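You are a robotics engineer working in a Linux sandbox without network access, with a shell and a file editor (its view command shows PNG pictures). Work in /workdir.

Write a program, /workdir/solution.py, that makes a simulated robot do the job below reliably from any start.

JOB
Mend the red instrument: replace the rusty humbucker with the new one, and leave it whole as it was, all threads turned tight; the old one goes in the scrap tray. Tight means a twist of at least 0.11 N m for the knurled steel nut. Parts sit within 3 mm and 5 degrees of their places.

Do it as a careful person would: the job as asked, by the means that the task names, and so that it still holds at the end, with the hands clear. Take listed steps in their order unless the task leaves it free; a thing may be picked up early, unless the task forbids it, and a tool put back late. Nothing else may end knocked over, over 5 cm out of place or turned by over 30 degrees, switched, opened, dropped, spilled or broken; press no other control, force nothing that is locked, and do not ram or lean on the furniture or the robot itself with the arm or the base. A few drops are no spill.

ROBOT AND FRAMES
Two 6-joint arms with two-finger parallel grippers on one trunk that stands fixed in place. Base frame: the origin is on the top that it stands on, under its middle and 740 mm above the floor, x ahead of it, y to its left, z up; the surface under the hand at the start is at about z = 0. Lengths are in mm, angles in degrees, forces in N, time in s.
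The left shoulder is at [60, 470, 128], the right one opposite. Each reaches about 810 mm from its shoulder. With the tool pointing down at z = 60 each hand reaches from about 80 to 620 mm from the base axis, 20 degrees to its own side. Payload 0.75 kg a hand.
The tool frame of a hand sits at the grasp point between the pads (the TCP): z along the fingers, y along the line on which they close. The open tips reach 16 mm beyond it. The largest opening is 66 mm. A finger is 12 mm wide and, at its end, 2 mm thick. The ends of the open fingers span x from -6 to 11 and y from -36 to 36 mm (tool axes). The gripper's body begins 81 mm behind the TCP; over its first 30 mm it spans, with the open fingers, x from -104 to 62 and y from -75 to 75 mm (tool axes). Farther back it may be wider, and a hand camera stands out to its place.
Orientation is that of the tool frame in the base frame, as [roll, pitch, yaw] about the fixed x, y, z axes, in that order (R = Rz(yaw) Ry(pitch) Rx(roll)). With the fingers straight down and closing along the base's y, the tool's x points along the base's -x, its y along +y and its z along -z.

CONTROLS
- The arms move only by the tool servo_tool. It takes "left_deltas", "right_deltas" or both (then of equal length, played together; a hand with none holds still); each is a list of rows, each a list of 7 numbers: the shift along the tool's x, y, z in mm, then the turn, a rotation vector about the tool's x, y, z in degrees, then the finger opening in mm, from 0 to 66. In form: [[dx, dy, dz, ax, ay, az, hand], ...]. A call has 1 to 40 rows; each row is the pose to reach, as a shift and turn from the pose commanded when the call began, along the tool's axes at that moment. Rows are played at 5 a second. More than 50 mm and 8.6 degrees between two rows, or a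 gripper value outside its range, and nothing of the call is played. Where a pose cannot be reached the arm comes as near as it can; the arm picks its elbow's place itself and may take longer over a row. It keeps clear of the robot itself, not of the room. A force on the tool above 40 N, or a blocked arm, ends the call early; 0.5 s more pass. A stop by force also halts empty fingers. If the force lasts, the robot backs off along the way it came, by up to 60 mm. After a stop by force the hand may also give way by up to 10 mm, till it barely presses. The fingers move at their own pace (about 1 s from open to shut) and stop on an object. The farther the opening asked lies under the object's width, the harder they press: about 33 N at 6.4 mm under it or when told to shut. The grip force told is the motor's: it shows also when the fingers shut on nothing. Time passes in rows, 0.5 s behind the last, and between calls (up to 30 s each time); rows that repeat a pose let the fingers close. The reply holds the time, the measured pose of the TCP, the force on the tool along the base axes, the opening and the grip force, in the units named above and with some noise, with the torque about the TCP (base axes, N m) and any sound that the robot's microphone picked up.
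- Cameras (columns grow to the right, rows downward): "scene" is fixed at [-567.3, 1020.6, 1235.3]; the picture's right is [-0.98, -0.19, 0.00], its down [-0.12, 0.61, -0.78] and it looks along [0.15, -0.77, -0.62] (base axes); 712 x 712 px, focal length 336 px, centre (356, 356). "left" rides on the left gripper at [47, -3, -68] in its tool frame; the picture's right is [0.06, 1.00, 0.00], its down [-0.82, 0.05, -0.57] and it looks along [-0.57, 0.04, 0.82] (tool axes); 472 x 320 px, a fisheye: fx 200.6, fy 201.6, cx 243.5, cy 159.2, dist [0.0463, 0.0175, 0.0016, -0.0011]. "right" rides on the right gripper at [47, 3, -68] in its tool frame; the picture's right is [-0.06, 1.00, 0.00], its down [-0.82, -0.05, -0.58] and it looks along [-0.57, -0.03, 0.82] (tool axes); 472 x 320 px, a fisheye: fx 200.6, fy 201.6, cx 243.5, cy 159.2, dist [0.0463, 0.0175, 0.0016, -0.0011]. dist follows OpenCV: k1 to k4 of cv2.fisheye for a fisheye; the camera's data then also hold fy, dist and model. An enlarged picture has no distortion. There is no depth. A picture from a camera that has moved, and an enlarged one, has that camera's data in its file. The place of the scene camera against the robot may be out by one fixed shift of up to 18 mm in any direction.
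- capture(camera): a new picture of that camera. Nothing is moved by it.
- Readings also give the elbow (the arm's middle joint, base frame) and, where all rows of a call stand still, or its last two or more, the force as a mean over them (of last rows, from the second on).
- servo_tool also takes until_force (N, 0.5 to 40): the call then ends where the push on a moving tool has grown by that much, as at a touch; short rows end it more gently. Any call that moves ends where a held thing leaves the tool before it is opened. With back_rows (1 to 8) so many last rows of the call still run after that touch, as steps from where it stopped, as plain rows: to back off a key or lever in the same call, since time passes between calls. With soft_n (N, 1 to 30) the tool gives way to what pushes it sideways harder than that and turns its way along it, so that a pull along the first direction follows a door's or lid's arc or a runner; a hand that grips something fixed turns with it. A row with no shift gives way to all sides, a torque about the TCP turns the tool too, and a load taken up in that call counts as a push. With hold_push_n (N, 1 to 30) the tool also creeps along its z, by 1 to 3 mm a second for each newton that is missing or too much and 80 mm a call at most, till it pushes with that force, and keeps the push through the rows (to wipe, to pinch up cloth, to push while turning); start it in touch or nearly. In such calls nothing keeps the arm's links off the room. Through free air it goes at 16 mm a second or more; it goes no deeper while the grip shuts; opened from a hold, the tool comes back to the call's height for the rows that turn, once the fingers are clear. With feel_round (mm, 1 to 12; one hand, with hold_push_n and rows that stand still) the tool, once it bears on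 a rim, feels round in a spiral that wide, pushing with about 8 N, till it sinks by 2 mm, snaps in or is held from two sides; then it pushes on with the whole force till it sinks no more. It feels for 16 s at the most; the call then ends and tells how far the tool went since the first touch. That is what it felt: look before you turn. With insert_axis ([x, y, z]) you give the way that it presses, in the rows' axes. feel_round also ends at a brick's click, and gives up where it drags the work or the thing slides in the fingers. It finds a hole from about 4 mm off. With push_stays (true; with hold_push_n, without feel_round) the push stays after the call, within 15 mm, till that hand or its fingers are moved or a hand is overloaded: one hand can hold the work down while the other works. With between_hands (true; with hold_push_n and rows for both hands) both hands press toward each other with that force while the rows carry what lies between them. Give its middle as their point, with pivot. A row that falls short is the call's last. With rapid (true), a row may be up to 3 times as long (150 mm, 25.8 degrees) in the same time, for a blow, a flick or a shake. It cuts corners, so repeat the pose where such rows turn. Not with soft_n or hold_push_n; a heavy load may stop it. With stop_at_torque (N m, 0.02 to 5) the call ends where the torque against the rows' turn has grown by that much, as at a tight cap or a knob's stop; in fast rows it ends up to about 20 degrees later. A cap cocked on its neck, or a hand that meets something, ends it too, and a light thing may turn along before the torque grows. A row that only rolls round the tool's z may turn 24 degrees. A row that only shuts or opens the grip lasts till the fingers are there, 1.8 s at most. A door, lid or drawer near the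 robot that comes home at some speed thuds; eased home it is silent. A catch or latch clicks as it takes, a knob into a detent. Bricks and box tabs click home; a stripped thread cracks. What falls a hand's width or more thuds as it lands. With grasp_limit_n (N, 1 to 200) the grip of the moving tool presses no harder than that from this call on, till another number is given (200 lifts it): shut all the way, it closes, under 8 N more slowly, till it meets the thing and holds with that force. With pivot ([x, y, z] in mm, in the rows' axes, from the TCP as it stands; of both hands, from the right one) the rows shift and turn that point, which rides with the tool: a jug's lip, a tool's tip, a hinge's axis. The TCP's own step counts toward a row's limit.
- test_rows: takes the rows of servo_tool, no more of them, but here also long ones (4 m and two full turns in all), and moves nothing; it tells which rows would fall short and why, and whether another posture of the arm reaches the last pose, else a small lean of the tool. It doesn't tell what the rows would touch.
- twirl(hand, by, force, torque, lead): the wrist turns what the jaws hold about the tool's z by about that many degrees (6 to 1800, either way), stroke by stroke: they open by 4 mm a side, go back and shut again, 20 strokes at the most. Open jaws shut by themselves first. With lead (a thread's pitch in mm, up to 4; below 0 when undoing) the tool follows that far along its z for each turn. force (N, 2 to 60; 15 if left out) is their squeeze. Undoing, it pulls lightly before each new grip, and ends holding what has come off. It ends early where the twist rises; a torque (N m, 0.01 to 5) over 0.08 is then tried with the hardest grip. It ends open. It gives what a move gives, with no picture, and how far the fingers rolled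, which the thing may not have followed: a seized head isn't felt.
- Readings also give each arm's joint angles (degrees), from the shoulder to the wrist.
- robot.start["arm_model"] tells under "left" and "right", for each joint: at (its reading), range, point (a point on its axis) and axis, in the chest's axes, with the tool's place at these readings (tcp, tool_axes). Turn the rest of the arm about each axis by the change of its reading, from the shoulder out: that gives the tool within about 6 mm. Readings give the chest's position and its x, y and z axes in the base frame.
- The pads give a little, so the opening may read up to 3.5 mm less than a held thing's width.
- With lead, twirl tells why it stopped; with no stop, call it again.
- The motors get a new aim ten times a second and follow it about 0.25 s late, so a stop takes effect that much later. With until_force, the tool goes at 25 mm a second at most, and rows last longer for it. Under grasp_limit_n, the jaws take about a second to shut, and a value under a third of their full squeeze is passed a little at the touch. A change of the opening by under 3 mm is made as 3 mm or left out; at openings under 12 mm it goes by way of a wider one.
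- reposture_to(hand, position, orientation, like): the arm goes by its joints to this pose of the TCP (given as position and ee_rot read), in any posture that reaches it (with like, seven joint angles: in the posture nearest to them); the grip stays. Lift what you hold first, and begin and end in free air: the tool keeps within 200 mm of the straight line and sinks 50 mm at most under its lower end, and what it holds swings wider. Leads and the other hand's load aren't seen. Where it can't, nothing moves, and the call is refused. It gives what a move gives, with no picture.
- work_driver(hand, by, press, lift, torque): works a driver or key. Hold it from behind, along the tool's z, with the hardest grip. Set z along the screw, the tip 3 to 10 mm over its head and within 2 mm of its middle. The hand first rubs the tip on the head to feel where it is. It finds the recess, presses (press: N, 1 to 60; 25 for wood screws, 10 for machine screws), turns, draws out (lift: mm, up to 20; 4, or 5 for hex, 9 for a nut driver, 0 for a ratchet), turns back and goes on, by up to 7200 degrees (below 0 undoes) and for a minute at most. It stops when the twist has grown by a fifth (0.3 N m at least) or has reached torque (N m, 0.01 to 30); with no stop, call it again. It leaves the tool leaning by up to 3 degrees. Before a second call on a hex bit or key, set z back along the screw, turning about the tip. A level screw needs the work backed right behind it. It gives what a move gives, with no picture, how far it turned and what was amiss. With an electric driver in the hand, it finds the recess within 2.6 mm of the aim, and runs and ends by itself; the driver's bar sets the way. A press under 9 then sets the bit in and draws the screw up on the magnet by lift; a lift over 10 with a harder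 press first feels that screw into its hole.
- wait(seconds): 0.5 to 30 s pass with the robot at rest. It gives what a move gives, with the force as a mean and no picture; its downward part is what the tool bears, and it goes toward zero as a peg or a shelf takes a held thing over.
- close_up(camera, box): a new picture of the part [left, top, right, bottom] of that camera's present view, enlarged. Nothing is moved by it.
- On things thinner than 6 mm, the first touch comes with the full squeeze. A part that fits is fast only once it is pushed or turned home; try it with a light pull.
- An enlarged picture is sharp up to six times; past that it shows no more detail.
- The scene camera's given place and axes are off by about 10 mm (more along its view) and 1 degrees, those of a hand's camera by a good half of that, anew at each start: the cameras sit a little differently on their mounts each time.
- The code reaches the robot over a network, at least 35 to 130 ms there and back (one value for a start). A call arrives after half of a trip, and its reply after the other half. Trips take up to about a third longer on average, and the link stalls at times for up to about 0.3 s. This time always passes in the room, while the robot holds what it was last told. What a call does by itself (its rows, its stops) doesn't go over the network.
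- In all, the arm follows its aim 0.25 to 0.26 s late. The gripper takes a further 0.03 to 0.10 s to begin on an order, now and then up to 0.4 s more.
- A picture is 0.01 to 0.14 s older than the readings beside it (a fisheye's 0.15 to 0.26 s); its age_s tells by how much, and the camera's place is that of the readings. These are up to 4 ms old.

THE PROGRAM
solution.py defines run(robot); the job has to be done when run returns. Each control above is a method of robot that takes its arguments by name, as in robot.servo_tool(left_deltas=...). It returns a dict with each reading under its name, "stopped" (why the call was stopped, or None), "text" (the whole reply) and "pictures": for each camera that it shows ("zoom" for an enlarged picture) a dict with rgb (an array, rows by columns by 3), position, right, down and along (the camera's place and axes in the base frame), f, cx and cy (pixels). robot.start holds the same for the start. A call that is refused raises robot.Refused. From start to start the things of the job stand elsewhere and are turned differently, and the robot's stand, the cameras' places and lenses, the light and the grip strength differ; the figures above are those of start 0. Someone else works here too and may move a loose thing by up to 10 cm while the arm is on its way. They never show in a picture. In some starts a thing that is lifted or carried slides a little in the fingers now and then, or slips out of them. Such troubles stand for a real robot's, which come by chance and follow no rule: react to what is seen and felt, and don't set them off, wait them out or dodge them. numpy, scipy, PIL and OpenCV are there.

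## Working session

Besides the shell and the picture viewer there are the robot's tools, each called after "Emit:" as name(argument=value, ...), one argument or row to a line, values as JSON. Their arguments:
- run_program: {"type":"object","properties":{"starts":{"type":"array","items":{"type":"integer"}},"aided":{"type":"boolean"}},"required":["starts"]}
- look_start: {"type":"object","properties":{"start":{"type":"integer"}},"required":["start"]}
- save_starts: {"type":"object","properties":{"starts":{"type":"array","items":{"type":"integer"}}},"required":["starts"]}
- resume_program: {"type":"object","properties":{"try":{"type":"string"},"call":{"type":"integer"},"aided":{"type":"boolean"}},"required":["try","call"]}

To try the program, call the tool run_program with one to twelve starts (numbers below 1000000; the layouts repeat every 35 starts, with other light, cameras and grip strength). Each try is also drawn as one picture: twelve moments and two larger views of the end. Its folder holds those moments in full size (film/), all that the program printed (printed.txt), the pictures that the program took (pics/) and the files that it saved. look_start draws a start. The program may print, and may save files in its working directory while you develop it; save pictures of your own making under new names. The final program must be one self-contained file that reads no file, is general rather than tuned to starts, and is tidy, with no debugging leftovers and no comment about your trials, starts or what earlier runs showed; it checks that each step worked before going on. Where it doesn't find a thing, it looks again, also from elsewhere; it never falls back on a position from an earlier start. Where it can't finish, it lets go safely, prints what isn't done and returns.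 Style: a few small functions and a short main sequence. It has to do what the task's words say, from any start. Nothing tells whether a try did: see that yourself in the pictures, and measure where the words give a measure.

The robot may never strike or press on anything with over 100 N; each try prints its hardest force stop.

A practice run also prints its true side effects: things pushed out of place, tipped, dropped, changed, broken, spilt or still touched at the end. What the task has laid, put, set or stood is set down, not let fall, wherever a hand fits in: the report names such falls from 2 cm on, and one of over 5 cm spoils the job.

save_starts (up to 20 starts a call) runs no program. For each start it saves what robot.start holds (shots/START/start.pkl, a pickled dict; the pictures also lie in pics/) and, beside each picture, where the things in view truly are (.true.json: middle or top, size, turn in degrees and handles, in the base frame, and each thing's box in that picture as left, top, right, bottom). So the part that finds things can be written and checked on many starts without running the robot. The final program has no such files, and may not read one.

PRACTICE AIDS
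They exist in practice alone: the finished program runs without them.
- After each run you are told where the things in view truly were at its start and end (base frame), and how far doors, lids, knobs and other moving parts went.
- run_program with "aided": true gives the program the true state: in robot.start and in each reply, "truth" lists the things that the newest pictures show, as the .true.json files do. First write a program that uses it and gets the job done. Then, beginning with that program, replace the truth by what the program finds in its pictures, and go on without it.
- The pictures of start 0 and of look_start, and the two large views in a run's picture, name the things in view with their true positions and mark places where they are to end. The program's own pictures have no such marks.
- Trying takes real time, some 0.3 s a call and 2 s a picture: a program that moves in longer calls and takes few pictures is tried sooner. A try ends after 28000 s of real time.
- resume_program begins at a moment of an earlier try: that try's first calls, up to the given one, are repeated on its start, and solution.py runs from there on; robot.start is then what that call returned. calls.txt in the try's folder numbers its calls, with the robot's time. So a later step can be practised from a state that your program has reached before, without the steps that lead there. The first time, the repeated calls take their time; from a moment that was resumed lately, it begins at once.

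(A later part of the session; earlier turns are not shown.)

```bash
cd /workdir && cat dev/e_job.py
```

```text
# ---------------------------------------------------------------- handling parts

TIGHT = 0.115                       # N m
NUT_GRIP = PLATE_TOP + 4.1          # the fingertips' height for turning a nut, well clear of the plate
FRICTION_TORQUE = 0.025             # what the turning wrist reads without a load


class Bench:
    """The two hands, the instrument's pose G, and the loose parts."""

    def __init__(self, robot):
        self.left, self.right = self.hands = [Hand(robot, side) for side in ("left", "right")]
        self.left.team = self.right.team = self.hands
        self.G, self.model = None, closed_model
        self.plate, self.rusty, self.new, self.tray = map(replace, (COVER, RUSTY, NEW, TRAY))
        self.clutter = covered([])                  # where unknown things stand on the mat
        self.nuts, self.knobs = [replace(NUT) for _ in POSTS], [replace(KNOB) for _ in POSTS[:2]]

    def fix(self, hand, views=None):
        return hand.fix(self.model, self.G, views)

    def hand_for(self, part):
        """The left hand, or the right one where the part lies too far for it; the other is kept away."""
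        far = norm(part.pose[:2, 3] - self.left.pivots[1, :2]) > 560
        hand, other = self.hands[::-1] if far else self.hands
        rest(other)
        return hand

    def lying(self, but=None):
        """The parts that are known to lie somewhere."""
        parts = [self.plate, self.rusty, self.new, self.tray, *self.nuts, *self.knobs]
        return [part for part in parts if part.pose is not None and part not in (but, self.left.part, self.right.part)]

    def obstacles(self, but=None):
        return [*[part.outline() for part in self.lying(but) if part is not self.tray],
                *[apply(self.tray.pose, top) for top in TRAY_WALLS],
                *[apply(self.G, top) for top in (BODY, *SHAFTS, *FITTINGS)]]

    def floor(self):
        """A map of the height at which things come to rest."""
        return covered([apply(self.G, BODY)]) * BODY_TOP

    def search(self, hand, part):
        """Find a part from above, beginning where it was seen last."""
        last = [] if part.pose is None else [part.pose]
        near = apply(part.pose, part.middle)[:2] if last else np.array([260, -260])
        others = [other for other in self.lying(part) if other not in (self.plate, self.tray)]
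        fitted = covered([apply(self.G, top) for top in FITTINGS])
        taken, floor, best = fitted | covered([other.outline() for other in others]), self.floor(), (0.6 * SURE, None)
        chance = 1 / (1 + (norm(GRID - near, axis=-1) / 120) ** 2) if last else floor == 0

        def merit(match):
            if any(other.model is part.model and part.distance(other.pose, match.pose) < 12 for other in others):
                return 0
            middle, up = apply(match.pose, part.middle), match.pose[:3, 2]
            misled = sum(part.distance(lead, match.pose) < 9 and lead[:3, 2] @ up > 0.8 for lead in part.leads)
            aslant = ramp(slant(match.pose), 6, 14)
            return match.evidence * at(chance, middle) ** 0.15 - 0.5 * (misled + aslant) - at(fitted, middle)

        hand.rise()
        here = [hand.pose] if last and norm(hand.pose[:2, 3] - near) < 90 else []
        for lookout in [*here, *lookouts(hand, near)]:
            hand.travel(lookout, None if hand.part else 66)
            views = hand.look_around()
            self.fix(hand, views)
            height = floor + 0.7 * np.ptp(part.hull[:, 2])
            allowed = chance * ~taken * View(hand.lens, hand.pose @ hand.eye).shows(relief(height))
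            for M in last + [*likely_places(top_view(views, height), part, allowed, 10)]:
                for _ in range(2):                  # once more from a promising match, which may be a mirror image
                    ways = postures(part, M, at(floor, apply(M, part.middle)))
                    match = max(hand.match(part, ways, 8, 10 if last else 3), key=merit)
                    if merit(match) <= best[0]:
                        break
                    _, M = best = merit(match), match.pose
                if best[0] > 1.2 * SURE:
                    break
            if best[0] > SURE:
                break
        if best[1] is None:
            raise Failed(f"the {part.name} is nowhere to be seen")
        found, part.leads = best[1], (*part.leads, best[1])
        reverse = part in self.nuts and found[:3, 2] @ part.pose[:3, 2] < 0     # a nut's two faces look alike
        part.pose = part.turned_over(found) if reverse else found

    def free_spot(self, hand, room, *grasps):
        """A pose on the bare mat, with so much room round it, where the hand can use these grasps."""
        wish = apply(self.G, (-120, 190, 0) if hand is self.left else (-140, -330, 0))[:2]
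        for lookout in lookouts(hand, wish):
            hand.travel(lookout)
            views = hand.look_around()
            self.fix(hand, views)
            rgb, taken = top_view(views, 0), covered(self.obstacles())
            hue, distance = rgb / (rgb.sum(-1, keepdims=True) + 1), norm(GRID - wish, axis=-1)
            mat = np.median(hue[rgb.any(-1) & ~taken & (distance < 150)], axis=0)
            bare = (norm(cv2.blur(hue, (3, 3)) - mat, axis=-1) < 0.05) & ~taken
            self.clutter = np.where(rgb.any(-1), ~bare & ~taken, self.clutter)
            free = cv2.distanceTransform(bare.astype(np.uint8), cv2.DIST_L2, 5) * CELL > room
            free &= (GRID[..., 0] > 170) & (distance < 200)
            while free.any():
                place = GRID[free][distance[free].argmin()]
                for turn in (0, 50, -50, 100, -100, 150, -150):
                    spot = shift(*place) @ spin(z=heading(self.G) + turn)
                    points = apply(spot @ grasps[0], hand_shape(30))
                    if not at(self.clutter, points[points[:, 2] < 65]).any() and (
                            clearance(points, self.obstacles()) > 4 and all(hand.can_reach(spot @ g) for g in grasps)):
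                        return spot
                free &= norm(GRID - place, axis=-1) > 20
        raise Failed("there is no free spot on the mat")

    def way_station(self, hand, part, grasp):
        """Where to set a part down that is held so, in order to take it again squarely."""
        posture = righted(part, grasp)
        return self.free_spot(hand, part.width + 16, posture @ grasp, part.grasp) @ posture

    def choose_grasp(self, hand, part):
        """The plainest grasp of a loose part that is in reach and has room for the fingers."""
        def awkwardness(way):
            points = apply(way[2], hand_shape(part.width + 12))
            return way[0] + 4 * (part.round and at(self.clutter, points[abs(points[:, 2] - 45) < 20]).any())

        hull, obstacles = apply(part.pose, part.hull), self.obstacles(part)
        ways = sorted(grasps(part, max(hull[:, 2].min(), at(self.floor(), hull.mean(0)))), key=awkwardness)
        for need in (4.0, 1.0, -2.0):
            for _, lying, goal in ways:
                for opening in part.span(inv(lying) @ goal) + np.array([12, 9]):
                    if clearance(apply(goal, hand_shape(opening)), obstacles) > need and hand.can_reach(goal):
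                        part.pose = lying
                        return inv(lying) @ goal, opening
        raise Lost(f"the {part.name} lies out of the {hand.side} hand's reach")

    def approach(self, hand, part, grasp, opening):
        """Bring the open fingers round a part, looking again on the way."""
        depth = TIP - apply(inv(grasp), part.hull)[:, 2].min()
        for back, doubt in ((60, 9), (min(depth, 14) + 8, 3)):
            hand.travel(part.pose @ grasp @ shift(z=-back), opening)
            if part.pose[2, 3] + part.top > BODY_TOP:
                self.fix(hand)
            seen = hand.see(part, part.pose, doubt)
            if seen is None:
                raise Lost(f"the {part.name} is not where it was")
            part.pose = seen
        hand.reach(part.pose @ grasp, (1.0, 1.5))

    def take(self, hand, part, grasp, opening):
        self.approach(hand, part, grasp, opening)
        excess = hand.grip(0) - part.span(grasp)
        held = inv(hand.pose) @ part.pose
        across = held[:3, abs(held[1, :3]).argmax()]
        skew, middle = swing(across * np.sign(across[1]), (0, 1, 0)), apply(held, part.middle)
        if not -2.5 < excess < 2.5 + norm(skew) / 8:
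            raise Lost(f"the fingers missed the {part.name}")
        if excess < 1 and part is not self.plate:   # the fingers have centred it and lie flat on its flanks
            held = nudge(np.r_[0, -middle[1], 0, skew], middle) @ held
        hand.part, hand.held, part.leads = part, held, ()
        hand.move(shift(z=30) @ hand.pose, pace=3)
        if part is not self.plate:
            hand.see_held()

    def unscrew(self, hand, nut):
        """Turn a nut off its post, stroke by stroke, and lift it clear."""
        for height in (100, 72):
            hand.travel(nut.seat @ shift(z=height - 54) @ nut.grasp, 28)
            if not self.fix(hand):
                raise Failed("the instrument is not where it was")
        hand.reach(nut.seat @ shift(z=2) @ nut.grasp, (1, 1.5))
        home = hand.joints[5]
        for stroke in range(12):
            hand.part = None
            regrip(hand, nut.seat[:2, 3], -165)
            hand.roll(165, rise=0.9)
            hand.part, hand.held = nut, inv(nut.grasp)
            if stroke > 5 and hand.feel(shift(z=9) @ hand.pose, 12):
                hand.feel(shift(z=22) @ hand.pose, 12)
                hand.roll(home)
                return hand.see_held()
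        hand.part = None
        raise Failed("the nut does not come off its thread")

    def pick_up(self, hand, part):
        """Take a part by its plain grasp; where it lies badly for that, first move it to a free spot."""
        if part is self.plate:
            return self.take(hand, part, part.grasp, part.width + 14)
        if part in self.nuts and part.pose[2, 2] > 0 and norm(offset(part.seat, part.pose)[:3] * (1, 1, 0.3)) < 3.5:
            return self.unscrew(hand, part)
        for _ in range(4):
            grasp, opening = self.choose_grasp(hand, part)
            if part is self.rusty or norm(offset(grasp, part.grasp) * (1, 1, 0.4, 1, 1, 1)) < 1.5:
                return self.take(hand, part, grasp, opening)
            spot = self.way_station(hand, part, grasp)
            self.take(hand, part, grasp, opening)
            self.set_down(hand, spot)
        raise Failed(f"the {part.name} cannot be taken squarely")

    def release(self, hand):
        """Open the fingers and draw them back."""
        if hand.part:
            hand.part.pose = hand.pose @ hand.held
        hand.part = None
        if hand.opening < 10:
            hand.grip(min(hand.gap + 11, 66))
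            if raised(hand.pose)[2, 3] > hand.pose[2, 3] + 15:
                with suppress(Blocked):
                    hand.move(hand.pose @ shift(z=-40), pace=10)

    def set_down(self, hand, spot):
        part, goal = hand.part, spot @ inv(hand.held)
        hand.travel(shift(z=30) @ goal)
        if hand.feel(shift(z=-20) @ goal, 6):
            raise Failed(f"the {part.name} found nothing to rest on")
        self.release(hand)
        seen = hand.see(part, part.pose, 4)
        if seen is None or slant(seen) > 15:
            raise Lost(f"the {part.name} does not lie as it was set down")
        part.pose = seen

    def handle(self, hand, part, deliver, delivered=lambda: False):
        """Take a part and deliver it; whenever it gets away, find it and begin again."""
        for attempt in range(6):
            try:
                if attempt and hand.part is not part:
                    self.release(hand)
                    self.search(hand, part)
                    if delivered():
                        return
                    if part.round and self.hand_for(part) is not hand:
                        break
                elif attempt:
                    hand.rise()
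                    if part not in (self.plate, self.rusty) and hand.holds_askew():
                        self.set_down(hand, self.way_station(hand, part, inv(hand.held)))
                if hand.part is not part:
                    self.pick_up(hand, part)
                return deliver()
            except (Lost, Blocked) as trouble:
                print("Trying again:", trouble)
        raise Lost(f"the {hand.side} hand does not get hold of the {part.name}")

    def insert(self, hand, seat, entry, watcher=None, point=(0, 0, 0)):
        """Lower the held part onto its seat, step by step; where it catches on a rim, aim again or feel round."""
        def observe():
            if not watcher:
                self.fix(hand)
            hand.see_held(watcher)

        def goal(height):
            return shift(z=height) @ seat @ inv(hand.held)

        def miss():
            return offset(seat @ shift(*point), hand.pose @ hand.held @ shift(*point))

        def seated():
            return norm(miss()[:2]) < 3 and miss()[2] < hand.part.slack

        def lower():
            for height in range(entry - 7, 2, -7):
                hand.home_in(goal(height), (0.9, 2), apply(hand.held, point))
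                hand.see_held(watcher)
                if miss()[2] > height + 3.5 or norm(miss()[3:5]) > 4:
                    return
            hand.feel(goal(-1), 8)

        hand.travel(goal(entry + 22))
        observe()
        for attempt in range(6):
            if not watcher and hand.holds_askew():
                raise Blocked(f"the {hand.part.name} has turned in the fingers")
            for height, within in ((entry + 4, (1.5, 2.5)), (entry, (0.7, 1.5))):
                hand.reach(goal(height), within, apply(hand.held, point))
                observe()
            lower()
            upright = (hand.aim[:3, :3].T @ (0, 0, -1)).tolist()
            if attempt and not seated():
                hand.press(5, feel_round=3, insert_axis=upright)
            if seated():
                hand.press(5, insert_axis=upright)
                hand.see_held(watcher)
                if seated():
                    return
            hand.move(shift(z=entry + 6 - miss()[2]) @ hand.pose, pace=4)
            hand.see_held(watcher)
        raise Blocked(f"the {hand.part.name} does not go into its place")

    def check_seated(self, hand, part):
        for doubt in (2, 4):
            seen = hand.see(part, part.seat, doubt)
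            miss = np.inf if seen is None else abs(offset(part.seat, seen)[:3]) / (3, 3, part.slack)
            if np.max(miss) < 1:
                part.pose = seen
                return
            hand.move(shift(z=25) @ hand.pose)
            self.fix(hand)
        raise Lost(f"the {part.name} does not sit in its place")

    def lay_out(self, G):
        """Note where the instrument stands, with each of its parts in place."""
        self.G = G
        seats = [np.eye(4), PICKUP_SEAT, *[shift(*post, PLATE_TOP) for post in POSTS],
                 *[shift(*post, KNOB_SEAT) for post in POSTS[:2]]]
        for part, seat in zip([self.plate, self.rusty, *self.nuts, *self.knobs], seats):
            part.pose = part.seat = G @ seat
        self.new.seat = self.rusty.seat


def rest(hand):
    goal = down((300, 260 if hand.side == "left" else -280, 220))
    if norm(offset(hand.pose, goal)) > 30:
        hand.travel(goal)


def regrip(hand, axis, angle, ahead=0.0):
    """Turn the open fingers back to this wrist angle and shut them on the nut, so far ahead of the TCP."""
    for _ in range(3):
        for step, amount, slack in ((hand.grip, 28, 3.0), (hand.roll, angle, 1.3)):
            before = hand.joints
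            step(amount)
            hand.sag[1:3] -= 0.5 * (hand.joints - before)[1:3]  # how the free arm creeps tells its sag
            goal = down((*axis, NUT_GRIP + TIP), heading(hand.pose)) @ shift(x=-ahead)
            miss = offset(hand.pose, goal)
            if norm(miss[:2]) > slack or not -slack < miss[2] < 1.5:
                hand.reach(goal, (1, 1.3))
        found = abs(hand.grip(0) - NUT.width) < 2.5
        if found and abs(offset(hand.pose, goal)[2]) < 1.7:
            return
    if not found:
        raise Lost("the nut is not on its post")


def tighten(hand, resists):
    """One stroke onward, in small steps once the nut resists; returns the twist that it took."""
    twists, taken = [0.0], 0.0
    crept = slipped = 0                                         # how far the pads have rolled off the nut, and round it
    with suppress(Blocked):
        while hand.joints[5] > -153 and -3 < crept < 1 and slipped < 80 and taken < 1.6 * TIGHT:
            before, step = hand.pose, 4 if resists or max(twists[-4:]) > 0.06 else 12
            hand.roll(hand.joints[5] - step, rise=-step / 360)
            twists.append(hand.readings["wrist_torque"][2] - FRICTION_TORQUE)
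            taken = max(taken, np.mean(twists[-2:]))
            crept += (inv(before) @ hand.pose)[0, 3] * (step == 4)
            slipped += step * (taken > TIGHT)
    return taken


def screw_down(hand, axis):
    """Turn a nut down its thread; returns the twist that it took in two strokes running."""
    for _ in range(5):
        regrip(hand, axis, 165)
        hand.roll(-165, rise=-0.9)
    twists = [0.0]
    while len(twists) < 9 and min(twists[-2:]) < 1.3 * TIGHT:
        regrip(hand, axis, 165, ahead=1.3)
        twists.append(tighten(hand, twists[-1] > TIGHT))
    return min(twists[-2:])


# ---------------------------------------------------------------- the steps of the job

def find_instrument(bench):
    hand = bench.left
    for arm in bench.hands:
        rest(arm)
        for lean in (0, 20, -15):
            arm.move(arm.pose @ spin(y=-lean))
            if arm.calibrate():
                break
        else:
            raise Failed(f"the {arm.side} camera does not show the fingers")
    for lookout in lookouts(hand, (360, 60)):
        hand.travel(lookout)
        views = hand.look_around()
        for M in likely_places(top_view(views, PLATE_TOP), COVER, 1, 2):
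            if hand.fix(closed_model, M, views):
                break
        else:
            continue
        # The wrist's reading may be degrees out, so take the instrument's heading from a move along it.
        ends = []
        for place in ((-90, 170, 170), (-90, 40, 150)):
            hand.travel(M @ down(place))
            if hand.fix(closed_model, M):
                ends.append((hand.read[:3, 3], hand.pose[:3, 3]))
        if len(ends) == 2:
            (read, seen), (read_to, seen_to) = ends
            turn = np.degrees(np.angle(complex(*(read_to - read)[:2]) / complex(*(seen_to - seen)[:2])))
            correction = nudge(np.r_[(read_to - seen_to)[:2], 0, 0, 0, turn], seen_to)
            hand.error = offset(hand.read, correction @ hand.pose)
            return bench.lay_out(correction @ M)
    raise Failed("the red instrument is nowhere to be seen")


def find_supplies(bench):
    rest(bench.left)
    bench.search(bench.right, bench.tray)
    bench.search(bench.right, bench.new)


def take_off(bench, parts, post):
    """Take a knob or a nut off its post and set it on the mat."""
    hand, part = bench.hand_for(parts[post]), parts[post]
    spot = bench.free_spot(hand, 38, part.grasp)
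    bench.handle(hand, part, lambda: bench.set_down(hand, spot))


def hold_plate_aside(bench):
    hand = bench.left
    hand.travel(bench.G @ shift(-40, 210, 64) @ inv(hand.held))


def lift_plate(bench):
    def aside():
        bench.model = open_model
        hold_plate_aside(bench)
    rest(bench.right)
    bench.handle(bench.left, bench.plate, aside)


def scrap_rusty(bench):
    hand, tray = bench.right, bench.tray

    def into_tray():
        for _ in range(4):
            turn = min(tray.turns, key=lambda turn: abs(wrap(heading(tray.pose) + turn + 90)))
            spot = tray.pose @ spin(z=turn) @ hand.part.laid(down((0, 0, 0)) @ hand.held, np.array([0, -12, 4]))
            hand.travel(raised(spot @ inv(hand.held)))
            seen = hand.see(tray, tray.pose, 9)
            if seen is None:
                bench.search(hand, tray)
            elif norm(offset(tray.pose, seen)[:2]) < 20:
                spot, tray.pose = seen @ inv(tray.pose) @ spot, seen
                return bench.set_down(hand, spot)
            else:
                tray.pose = seen
        raise Failed("the scrap tray does not stay put")

    def lies_in_tray():
        seen = hand.see(tray, tray.pose, 9)
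        if seen is None or slant(bench.rusty.pose) > 10:
            return False
        hull = apply(inv(seen) @ bench.rusty.pose, bench.rusty.hull)
        return hull[:, 2].min() < 20 and abs(hull.mean(0)[:2]).max() < 55
    bench.handle(hand, bench.rusty, into_tray, lies_in_tray)


def fit_new(bench):
    hand = bench.right

    def into_cavity():
        bench.insert(hand, bench.new.seat, 17)
        bench.release(hand)
        bench.fix(hand)
        bench.check_seated(hand, bench.new)
    bench.handle(hand, bench.new, into_cavity)


def refit_plate(bench):
    hand, watcher = bench.left, bench.right
    for place in ((-126, -117, 170), (-110, -140, 190), (-140, -100, 160)):
        watcher.travel(bench.G @ down(place, 60), 66)
        watcher.anchor()
        if bench.fix(watcher):
            break
    else:
        raise Failed("the instrument is not where it was")

    def onto_posts():
        bench.insert(hand, bench.G, 29, watcher, (*POSTS[1], PLATE_TOP))
        bench.release(hand)
        bench.check_seated(watcher, bench.plate)
    bench.handle(hand, bench.plate, onto_posts)
    bench.model = closed_model


def do_up_nut(bench, k):
    hand, nut = bench.hand_for(bench.nuts[k]), bench.nuts[k]

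    def onto_thread():
        bench.insert(hand, shift(z=5) @ nut.seat, 20 if k < 2 else 8)
        *axis, height = (hand.pose @ hand.held)[:3, 3]
        home, hand.part, nut.pose = hand.joints[5], None, nut.seat
        twist = screw_down(hand, axis) if height > PLATE_TOP + 2.3 else 0
        hand.anchor()
        if twist < TIGHT:
            hand.part, hand.held = nut, inv(nut.grasp)
            if hand.feel(shift(z=30) @ hand.pose, 12):
                hand.held = nut.turned_over(hand.held)
                raise Blocked("the nut does not take the thread, so it is upside down")
            bench.release(hand)
            raise Lost(f"the nut took a twist of only {twist:.2f} N m")
        bench.release(hand)
        hand.roll(home)
        bench.fix(hand)
        bench.check_seated(hand, nut)
    bench.handle(hand, nut, onto_thread)


def push_knob_on(bench, k):
    hand, knob = bench.hand_for(bench.knobs[k]), bench.knobs[k]
    knob.seat = shift(*bench.nuts[k].pose[:2, 3], KNOB_SEAT) @ spin(z=heading(bench.G))

    def onto_shaft():
        bench.insert(hand, shift(z=0.5) @ knob.seat, 15)
        bench.release(hand)
        bench.fix(hand)
        bench.check_seated(hand, knob)
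        top = shift(*knob.pose[:2, 3], KNOB_SEAT + knob.top) @ down((2.5, 0, TIP), heading(bench.G))
        for force in (23, 28, 30):
            hand.move(shift(z=12) @ top, 6)
            hand.reach(shift(z=4) @ top, (1, 2))
            hand.feel(shift(z=-3) @ top, 6)
            snapped = "heard" in hand.press(force, 2)["text"]
            hand.move(shift(z=25) @ top, pace=10)
            if snapped:
                hand.grip(30)
                bench.fix(hand)
                return bench.check_seated(hand, knob)
        raise Failed("the knob does not snap home")
    bench.handle(hand, knob, onto_shaft)


def clear_hands(bench):
    for hand in bench.hands:
        rest(hand)


def pull_knob(bench, post):
    take_off(bench, bench.knobs, post)


def undo_nut(bench, post):
    take_off(bench, bench.nuts, post)


STEPS = [("find the instrument", find_instrument),
         ("find the scrap tray and the new humbucker", find_supplies),
         *[(f"pull knob {k + 1} off", pull_knob, k) for k in range(2)],
         *[(f"undo nut {k + 1}", undo_nut, k) for k in range(3)],
         ("lift the scratch plate", lift_plate),
         ("lay the rusty humbucker in the scrap tray", scrap_rusty),
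         ("set the new humbucker in", fit_new),
         ("put the scratch plate back", refit_plate),
         *[(f"do nut {k + 1} up tight", do_up_nut, k) for k in range(3)],
         *[(f"push knob {k + 1} on", push_knob_on, k) for k in range(2)],
         ("clear the hands", clear_hands)]


def carry_out(bench, step, *arguments):
    """Do a step; begin it again if a hand meets something or loses its load on the way."""
    for _ in range(3):
        try:
            return step(bench, *arguments)
        except (Lost, Blocked) as trouble:
            print("Beginning the step again:", trouble)
    step(bench, *arguments)


def let_go(bench, hand):
    """Lower what the hand holds until it rests, open the fingers and draw back."""
    with suppress(Failed, hand.robot.Refused):
        if hand.part:
            height = apply(hand.pose @ hand.held, hand.part.hull)[:, 2].min()
            hand.feel(shift(z=-height - 10) @ hand.pose, 8)
    with suppress(Failed, hand.robot.Refused):
        bench.release(hand)
        hand.rise()


def run(robot):
    bench = Bench(robot)
    for k, (_, *step) in enumerate(STEPS):
        try:
            carry_out(bench, *step)
        except (Failed, robot.Refused) as trouble:
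            for hand in bench.hands:
                let_go(bench, hand)
            print(f"Stopped: {trouble}. Not done:", "; ".join(name for name, *_ in STEPS[k:]))
            return
    print("The humbucker is replaced and the instrument is whole again.")
```

```bash
cd /workdir && cat dev/b_hand.py
```

```text
# ---------------------------------------------------------------- the hands

TIP = 16.0                                          # fingertips beyond the TCP
CLEAR = 120.0                                       # the fingertips' height for travel
FINGER = np.array([[11.74, 10.53, -4], [7.7, 1.47, 16.6], [7.84, -0.06, 16],
                   [-1.97, -0.12, 15.9], [-9.25, 1.9, -4]])   # as the hand's camera sees it
KNUCKLE = box((-30, 17), (6, 80), (-38,))
FRICTION = np.array([0.11, 0.78, 0.42, 0.15, 0.22, 0.17])     # how far it holds each joint back
JOINTS = [0, 1, 3, 4, 5, 6]
SURE = 3.2                                          # so much evidence does not come by chance


def both_sides(points, gap):
    points = points + (0, gap / 2, 0)
    return points, (points * (1, -1, 1))[::-1]


def fingers_model(eye, view):
    return [(*polyline(line, 0.8, closed=False, trim=0.6), dark_tone) for line in both_sides(FINGER, view.gap)]


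def hand_shape(gap):
    """Points on the fingers' flanks, the gripper's body and the camera, in the tool frame."""
    flank = [box((-2 - 0.37 * h, 7.8 + 0.19 * h), (0, 2 + 0.44 * h), (TIP - h,)) for h in range(0, 80, 4)]
    body = box(np.linspace(-104, 62, 7), np.linspace(-75, 75, 7), (-81,))
    camera = box((55,), (-15, 15), (-62,))
    return np.concatenate([*both_sides(np.concatenate(flank), gap), body, camera])


class Arm:
    """One arm, with the sag and friction of its joints allowed for."""

    part = held = None                                         # what it holds, and where in the tool frame

    def __init__(self, robot, side):
        self.robot, self.side, self.team = robot, side, [self]
        start = robot.start
        arm = start["arm_model"][side]
        chest = pose(np.array(start["chest axes"]).T, start["chest position"])
        self.tool = chest @ pose(Rotation.from_matrix(np.array(arm["tool_axes"]).T).as_matrix(), arm["tcp"])
        axes = unit(np.array(arm["axis"])[JOINTS]) @ chest[:3, :3].T
        self.sense = np.r_[np.ones(5), -np.sign(axes[5] @ self.tool[:3, 2])]    # both wrists undo as they count up
        self.axes, self.rest = axes * self.sense[:, None], np.array(arm["at"])[JOINTS] * self.sense
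        self.limits = np.array(arm["range"])[JOINTS]
        self.pivots = apply(chest, arm["point"])[JOINTS]
        self.note(start)
        self.error = np.zeros(6)                               # true pose minus reading
        self.doubt = 1.0                                       # about that: 0 just after a fix, 1 with none
        self.aim, self.opening = self.read, 66.0               # as commanded last
        self.sag = np.array([0, -0.5, 0, 0, 0, 0.0])           # how far weight holds each joint back
        self.friction, self.tuned_at = FRICTION, np.full(6, np.inf)

    def note(self, reply):
        self.readings = {name.removeprefix(self.side + "_"): value for name, value in reply.items()}
        turn = Rotation.from_euler("xyz", self.readings["ee_rot"], degrees=True)
        self.read = pose(turn.as_matrix(), self.readings["position"])
        self.joints = np.array(self.readings["joint angles"])[JOINTS] * self.sense
        self.gap = self.readings["finger_gap"]

    def call(self, control, **arguments):
        reply = control(**arguments)
        for arm in self.team:
            arm.note(reply)
        return reply

    @property
    def pose(self):
        return moved(self.read, self.error)

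    def reading_for(self, goal):
        return pose(spin(*-self.error[3:])[:3, :3] @ goal[:3, :3], goal[:3, 3] - self.error[:3])

    def forward(self, q):
        """Tool pose and Jacobian at the joint angles q."""
        M, axes, pivots = np.eye(4), [], []
        for axis, pivot, angle in zip(self.axes, self.pivots, q - self.rest):
            axes.append(M[:3, :3] @ axis)
            pivots.append(apply(M, pivot))
            M = M @ nudge(np.r_[0, 0, 0, axis * angle], pivot)
        M = M @ self.tool
        return M, np.r_[np.radians(np.cross(axes, M[:3, 3] - pivots)).T, np.transpose(axes)]

    def solve(self, read, q=None, margin=0.0):
        """Joint angles that give this reading, or None where it is out of reach."""
        q = np.array(self.joints if q is None else q, float)
        for _ in range(40):
            M, J = self.forward(q)
            step = np.linalg.lstsq(J, offset(M, read), rcond=1e-6)[0]
            q += step / max(1, abs(step).max() / 12)
            if abs(step).max() < 1e-3:
                q[5] = wrap(q[5])
                return q if ((q > self.limits[:, 0] + margin) & (q < self.limits[:, 1] - margin)).all() else None
        return None

    def rows(self, aims):
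        return {f"{self.side}_deltas": [[*map(float, (*M[:3, 3], *rotvec(M), self.opening))]
                                        for M in inv(self.aim) @ np.array(aims)]}

    def can_reach(self, goal):
        """Whether the arm gets to the goal from above, clear of the robot's own body."""
        way = [self.reading_for(M) for M in (shift(x=-8) @ raised(goal), goal @ shift(z=-60), goal @ shift(z=4))]
        if any(self.solve(M, margin=6) is None for M in way):
            return False
        return "every row is in reach" in self.robot.test_rows(**self.rows(way))["text"]

    def play(self, aims, opening=None, **options):
        """Command these poses, one a row; returns the reply."""
        self.opening = self.opening if opening is None else opening
        before, way = self.read, offset(self.aim, aims[0])
        n = int(max(norm(way[:3]) / 40, norm(way[3:]) / 7)) + 1
        lead_in = [moved(self.aim, way * k / n) for k in range(1, n)]
        reply = self.call(self.robot.servo_tool, **self.rows(lead_in + aims), **options)
        self.aim, way = aims[-1], offset(before, self.read)
        self.doubt = min(1.0, self.doubt + norm(way[:3]) / 300 + norm(way[3:]) / 900)
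        short = "out of reach" in reply["text"] and norm(offset(self.read, self.aim))
        if reply["stopped"] or short or "hold_push_n" in options:
            self.anchor()
        if self.part and self.gap < self.part.span(inv(self.held)) - 2.5:
            lost, self.part = self.part, None
            lost.pose = self.pose @ self.held
            raise Lost(f"the {lost.name} slipped out of the fingers")
        if short > 15:
            raise Blocked(f"the {self.side} hand fell short of its goal")
        if reply["stopped"] and not options:
            raise Blocked(f"the {self.side} hand met something on its way")
        return reply

    def strain(self):
        """The joint angles, and how far the command pulls at each joint beyond its weight."""
        q, aimed = self.solve(self.read), self.solve(self.aim)
        return (self.joints, np.zeros(6)) if q is None or aimed is None else (q, aimed - q - self.sag)

    def relaxed(self):
        """A command that holds the arm where it is, with no joint about to slip."""
        q, strain = self.strain()
        return self.forward(q + self.sag + strain.clip(-0.3 * self.friction, 0.3 * self.friction))[0]

    def anchor(self):
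        """Command afresh the pose that leaves the arm where it is, free of strain."""
        self.aim = self.forward(self.strain()[0] + self.sag)[0]
        angles = Rotation.from_matrix(self.aim[:3, :3]).as_euler("xyz", degrees=True)
        try:
            self.call(self.robot.reposture_to, hand=self.side, position=self.aim[:3, 3].tolist(),
                      orientation=angles.tolist(), like=self.readings["joint angles"])
        except self.robot.Refused:
            self.aim = self.read

    def tune(self):
        """In free air: swing each joint to and fro to learn its sag and friction in this posture."""
        self.anchor()
        q, sway, lags = self.solve(self.aim), (3 * FRICTION + 2) * (1, -1, 1, 1, 1, 1), []
        for steps in 2 * [(0.3, 0.6, 1, 1), (0.7, 0.4, 0, 0)]:
            self.play([self.forward(q + k * sway)[0] for k in steps])
            lags.append(self.strain()[1] + self.sag)
        felt = (np.mean(lags[::2], 0) - np.mean(lags[1::2], 0)) / 2 * np.sign(sway)
        self.friction = np.clip((FRICTION + 2 * felt) / 3, 0.8 * FRICTION, 1.6 * FRICTION)
        self.sag, self.tuned_at = np.mean(lags, 0), q

    def move(self, goal, opening=None, pace=30.0, insist=False, **options):
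        """One straight move; False if it ended at a touch."""
        target, friction = self.reading_for(goal), self.friction
        way = offset(self.read, target)
        (q0, strain), q1 = self.strain(), self.solve(target)
        near = self.solve(moved(target, -way * min(1, 8 / (norm(way) + 1e-9))), q1)
        if q1 is None or near is None:
            raise Blocked(f"the {self.side} hand cannot reach {goal[:3, 3].round()}")
        if abs(q1[5] - q0[5]) > 120:
            self.roll(q1[5])
            return self.move(goal, opening, pace, **options)
        sense = np.sign(q1 - near) * (abs(q1 - near) > friction / 4)
        lead = np.where(sense, sense * np.clip(sense * strain * insist, friction, 1.6 * friction),
                        strain.clip(-0.3 * friction, 0.3 * friction))
        end = self.forward(q1 + self.sag + lead)[0]
        first = moved(self.read, offset(target, end)) if norm(way[:3]) < 60 else self.aim
        way = offset(first, end)
        n = int(np.ceil(max(norm(way[:3]) / pace, norm(way[3:]) / 6, 1)))
        aims = [moved(first, way * min(k / n, 1)) for k in range(n + 2)]
        for k in range(0, len(aims), 34):
            if self.play(aims[k:k + 34], opening, **options)["stopped"]:
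                return False
        if not options:
            q = self.strain()[0]
            self.sag += 0.3 * (sense * (q - q0) > 2 * friction) * np.clip(q1 - q, -friction, friction)
        return True

    def feel(self, goal, force):
        """Move slowly toward the goal; False if something stands in the way, and not just friction."""
        stuck = 0
        for _ in range(6):
            before = self.pose
            if self.move(goal, pace=4, until_force=force + 4 * stuck):
                return True
            stuck = stuck + 1 if norm(offset(before, self.pose)[:3]) < 2 else 0
            if stuck == 2:
                break
        return False

    def reach(self, goal, within, point=(0, 0, TIP)):
        """Move gently to the goal, and then exactly."""
        def far():
            return norm(offset(self.pose, goal)[:3]) > 5
        if far() and not self.feel(goal, 14) and far():
            raise Blocked(f"the {self.side} hand met something on its way")
        self.home_in(goal, within, point)

    def home_in(self, goal, within, point):
        """Correct until a point of the tool lies within (sideways, height) of its goal."""
        for _ in range(12):
            miss = offset(self.pose @ shift(*point), goal @ shift(*point))
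            level = norm(miss[3:]) < 1.2
            if level and norm(miss[:2]) < within[0] and abs(miss[2]) < within[1]:
                return
            J = self.forward(self.joints)[1]
            J_point = J + np.r_[np.radians(np.cross(J[3:].T, self.pose[:3, :3] @ point)).T, 0 * J[3:]]
            across = abs(unit(J[:3, 0]) @ miss[:3])
            used = np.ones(6)
            if level and norm(miss) < 5:            # joints move in jerks: leave alone those that are right
                used[1] = abs(np.linalg.solve(J_point, miss)[1]) > 0.4
                if across < 0.5 * within[0]:
                    used[[0, 3, 5]] = 0
                elif norm(miss[:2]) ** 2 - across ** 2 < (0.5 * within[0]) ** 2 and abs(miss[2]) < within[1]:
                    used[[1, 2, 4]] = 0
            weights = np.array([1, 1, 1, 0.3, 0.3, 0.3])
            dq = np.linalg.lstsq(J_point * used * weights[:, None], miss * weights, rcond=1e-6)[0]
            self.move(moved(self.pose, J @ dq), pace=4, insist=True)

    def travel(self, goal, opening=None):
        """Go to a pose by way of the free air over everything on the bench."""
        if norm(offset(self.pose, goal) * (1, 1, 0, 1, 1, 1)) > 20:
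            self.rise()
            self.move(raised(goal), opening)
            if abs(self.joints - self.tuned_at)[1:3].max() > 30 and self.pose[0, 3] > 220:
                self.tune()
        self.move(goal, opening, pace=15)

    def rise(self):
        """Go straight up to the height for travel, or as far as the arm reaches."""
        for lift in np.arange(raised(self.pose)[2, 3] - self.pose[2, 3], 5, -8):
            if self.solve(self.reading_for(shift(z=lift) @ self.pose)) is not None:
                return self.move(shift(z=lift) @ self.pose, pace=15)

    def press(self, force, seconds=1.0, **options):
        """Bear down with this force."""
        return self.play([self.aim] * round(5 * seconds), hold_push_n=force, **options)

    def grip(self, opening):
        self.play([self.relaxed()] * 2, opening)
        return self.gap

    def roll(self, to, rise=0.0):
        """Turn the last joint alone to this angle."""
        by, start = self.joints[5] - to, self.relaxed()
        n = max(int(np.ceil(abs(by) / 23)), 1)
        self.play([start @ shift(z=-rise * k / n) @ spin(z=by * k / n) for k in range(n + 1)])


def raised(M):
    """The tool pose M, lifted to the height for travel."""
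    return shift(z=max(0.0, CLEAR - apply(M, (0, 0, TIP))[2])) @ M


class Hand(Arm):
    """An arm with its camera, by which it corrects its own pose and finds parts."""

    def __init__(self, robot, side):
        super().__init__(robot, side)
        self.lens = robot.start["pictures"][side]
        self.mount = inv(self.read) @ camera_pose(self.lens)   # the camera as the robot reports it
        self.eye = self.mount                                  # the camera as it really sits

    def picture(self, low, high, subject=None):
        """A sharp picture of this part of the view, with the fingers and their load masked."""
        pic = self.robot.close_up(camera=self.side, box=[int(v) for v in (*low, *high)])["pictures"]["zoom"]
        self.read = camera_pose(pic) @ inv(self.mount)
        view = View(pic, self.pose @ self.eye)
        view.gap = self.gap
        for finger in both_sides(np.r_[FINGER, KNUCKLE], self.gap):
            view.hide(apply(self.pose, finger))
        if self.part and self.part is not subject:
            view.hide(apply(self.pose @ self.held, self.part.hull))
        return view

    def look(self, points, margin, subject=None):
        uv = pixels(self.lens, apply(inv(self.pose @ self.eye), points))
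        size = np.array(self.lens["rgb"].shape[1::-1])
        middle = np.clip((uv.min(0) + uv.max(0)) / 2, 50, size - 50)
        half = np.minimum(np.minimum(middle, size - middle), np.clip(np.ptp(uv, axis=0).max() / 2 + margin, 30, 130))
        return self.picture(middle - half, middle + half, subject)

    def look_around(self):
        return [self.picture((left, 10), (left + 230, 240)) for left in (20, 225)]

    def calibrate(self):
        """Find how the camera really sits, from the fingers at two openings."""
        views = []
        for opening in (24.0, 66.0):
            self.grip(opening)
            views.append(self.look(apply(self.pose, np.concatenate(both_sides(FINGER, self.gap))), 30))
            views[-1].camera = self.mount
            views[-1].hidden[:] = 0
        M, share, _ = fit(views, fingers_model, np.eye(4), self.mount[:3, 3], (6, 5, 6, 0.5, 0.5, 0.5), 80)
        if share > 0.7:
            self.eye = inv(M) @ self.mount
        return share > 0.7

    def fix(self, model, M, views=None):
        """Correct the hand's pose by pictures of a model that is known to stand at M."""
        views, tries = views or self.look_around(), []
        for doubt in sorted({min(self.doubt, 0.4), 1.0}):
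            sigma = np.r_[[1 + 9 * doubt] * 3, [0.4 + 4 * doubt] * 3]
            tries.append(fit(views, model, M, self.pose[:3, 3], sigma, 12 + 70 * doubt, least=110))
            if tries[-1].share > 0.88:
                break
        seen, share, _ = max(tries, key=lambda found: found.share)
        if share > 0.68:
            correction = M @ inv(seen)
            self.error, self.doubt = offset(self.read, correction @ self.pose), 0.0
            for view in views:
                view.camera = correction @ view.camera
        return share > 0.68

    def match(self, part, guesses, doubt, tilt):
        """Fit a part to one picture from each of these poses."""
        hull = np.concatenate([apply(M, part.hull) for M in guesses])
        distance = norm(hull.mean(0) - (self.pose @ self.eye)[:3, 3])
        view = self.look(hull, 8 + 400 * doubt / distance, part)
        sigma = (doubt, doubt, doubt, tilt, tilt, tilt if part.round else max(tilt, 1 + doubt))
        for M in guesses:
            yield part.fit(view, M, sigma, 12 + 3 * doubt * view.lens["f"] / distance)

    def see(self, part, M, doubt, tilt=3.0):
        """The pose of a part that lies within about doubt mm of M, or None."""
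        [first] = self.match(part, [M], doubt, tilt)
        if first.evidence < SURE and doubt > 7:
            for other in self.match(part, around(M, 2 * doubt), doubt, tilt):
                if other.evidence > SURE:
                    return other.pose
        return first.pose if first.share > part.share else None

    def holds_askew(self):
        return norm(swing(self.held[:3, 2], inv(self.part.grasp)[:3, 2])) > 8

    def see_held(self, watcher=None):
        """Find again how the held part sits in the fingers."""
        for doubt, tilt in ((2, 3), (6, 12)):
            seen = (watcher or self).see(self.part, self.pose @ self.held, doubt, tilt)
            if seen is not None:
                self.held = inv(self.pose) @ seen
                return True
        return False
```

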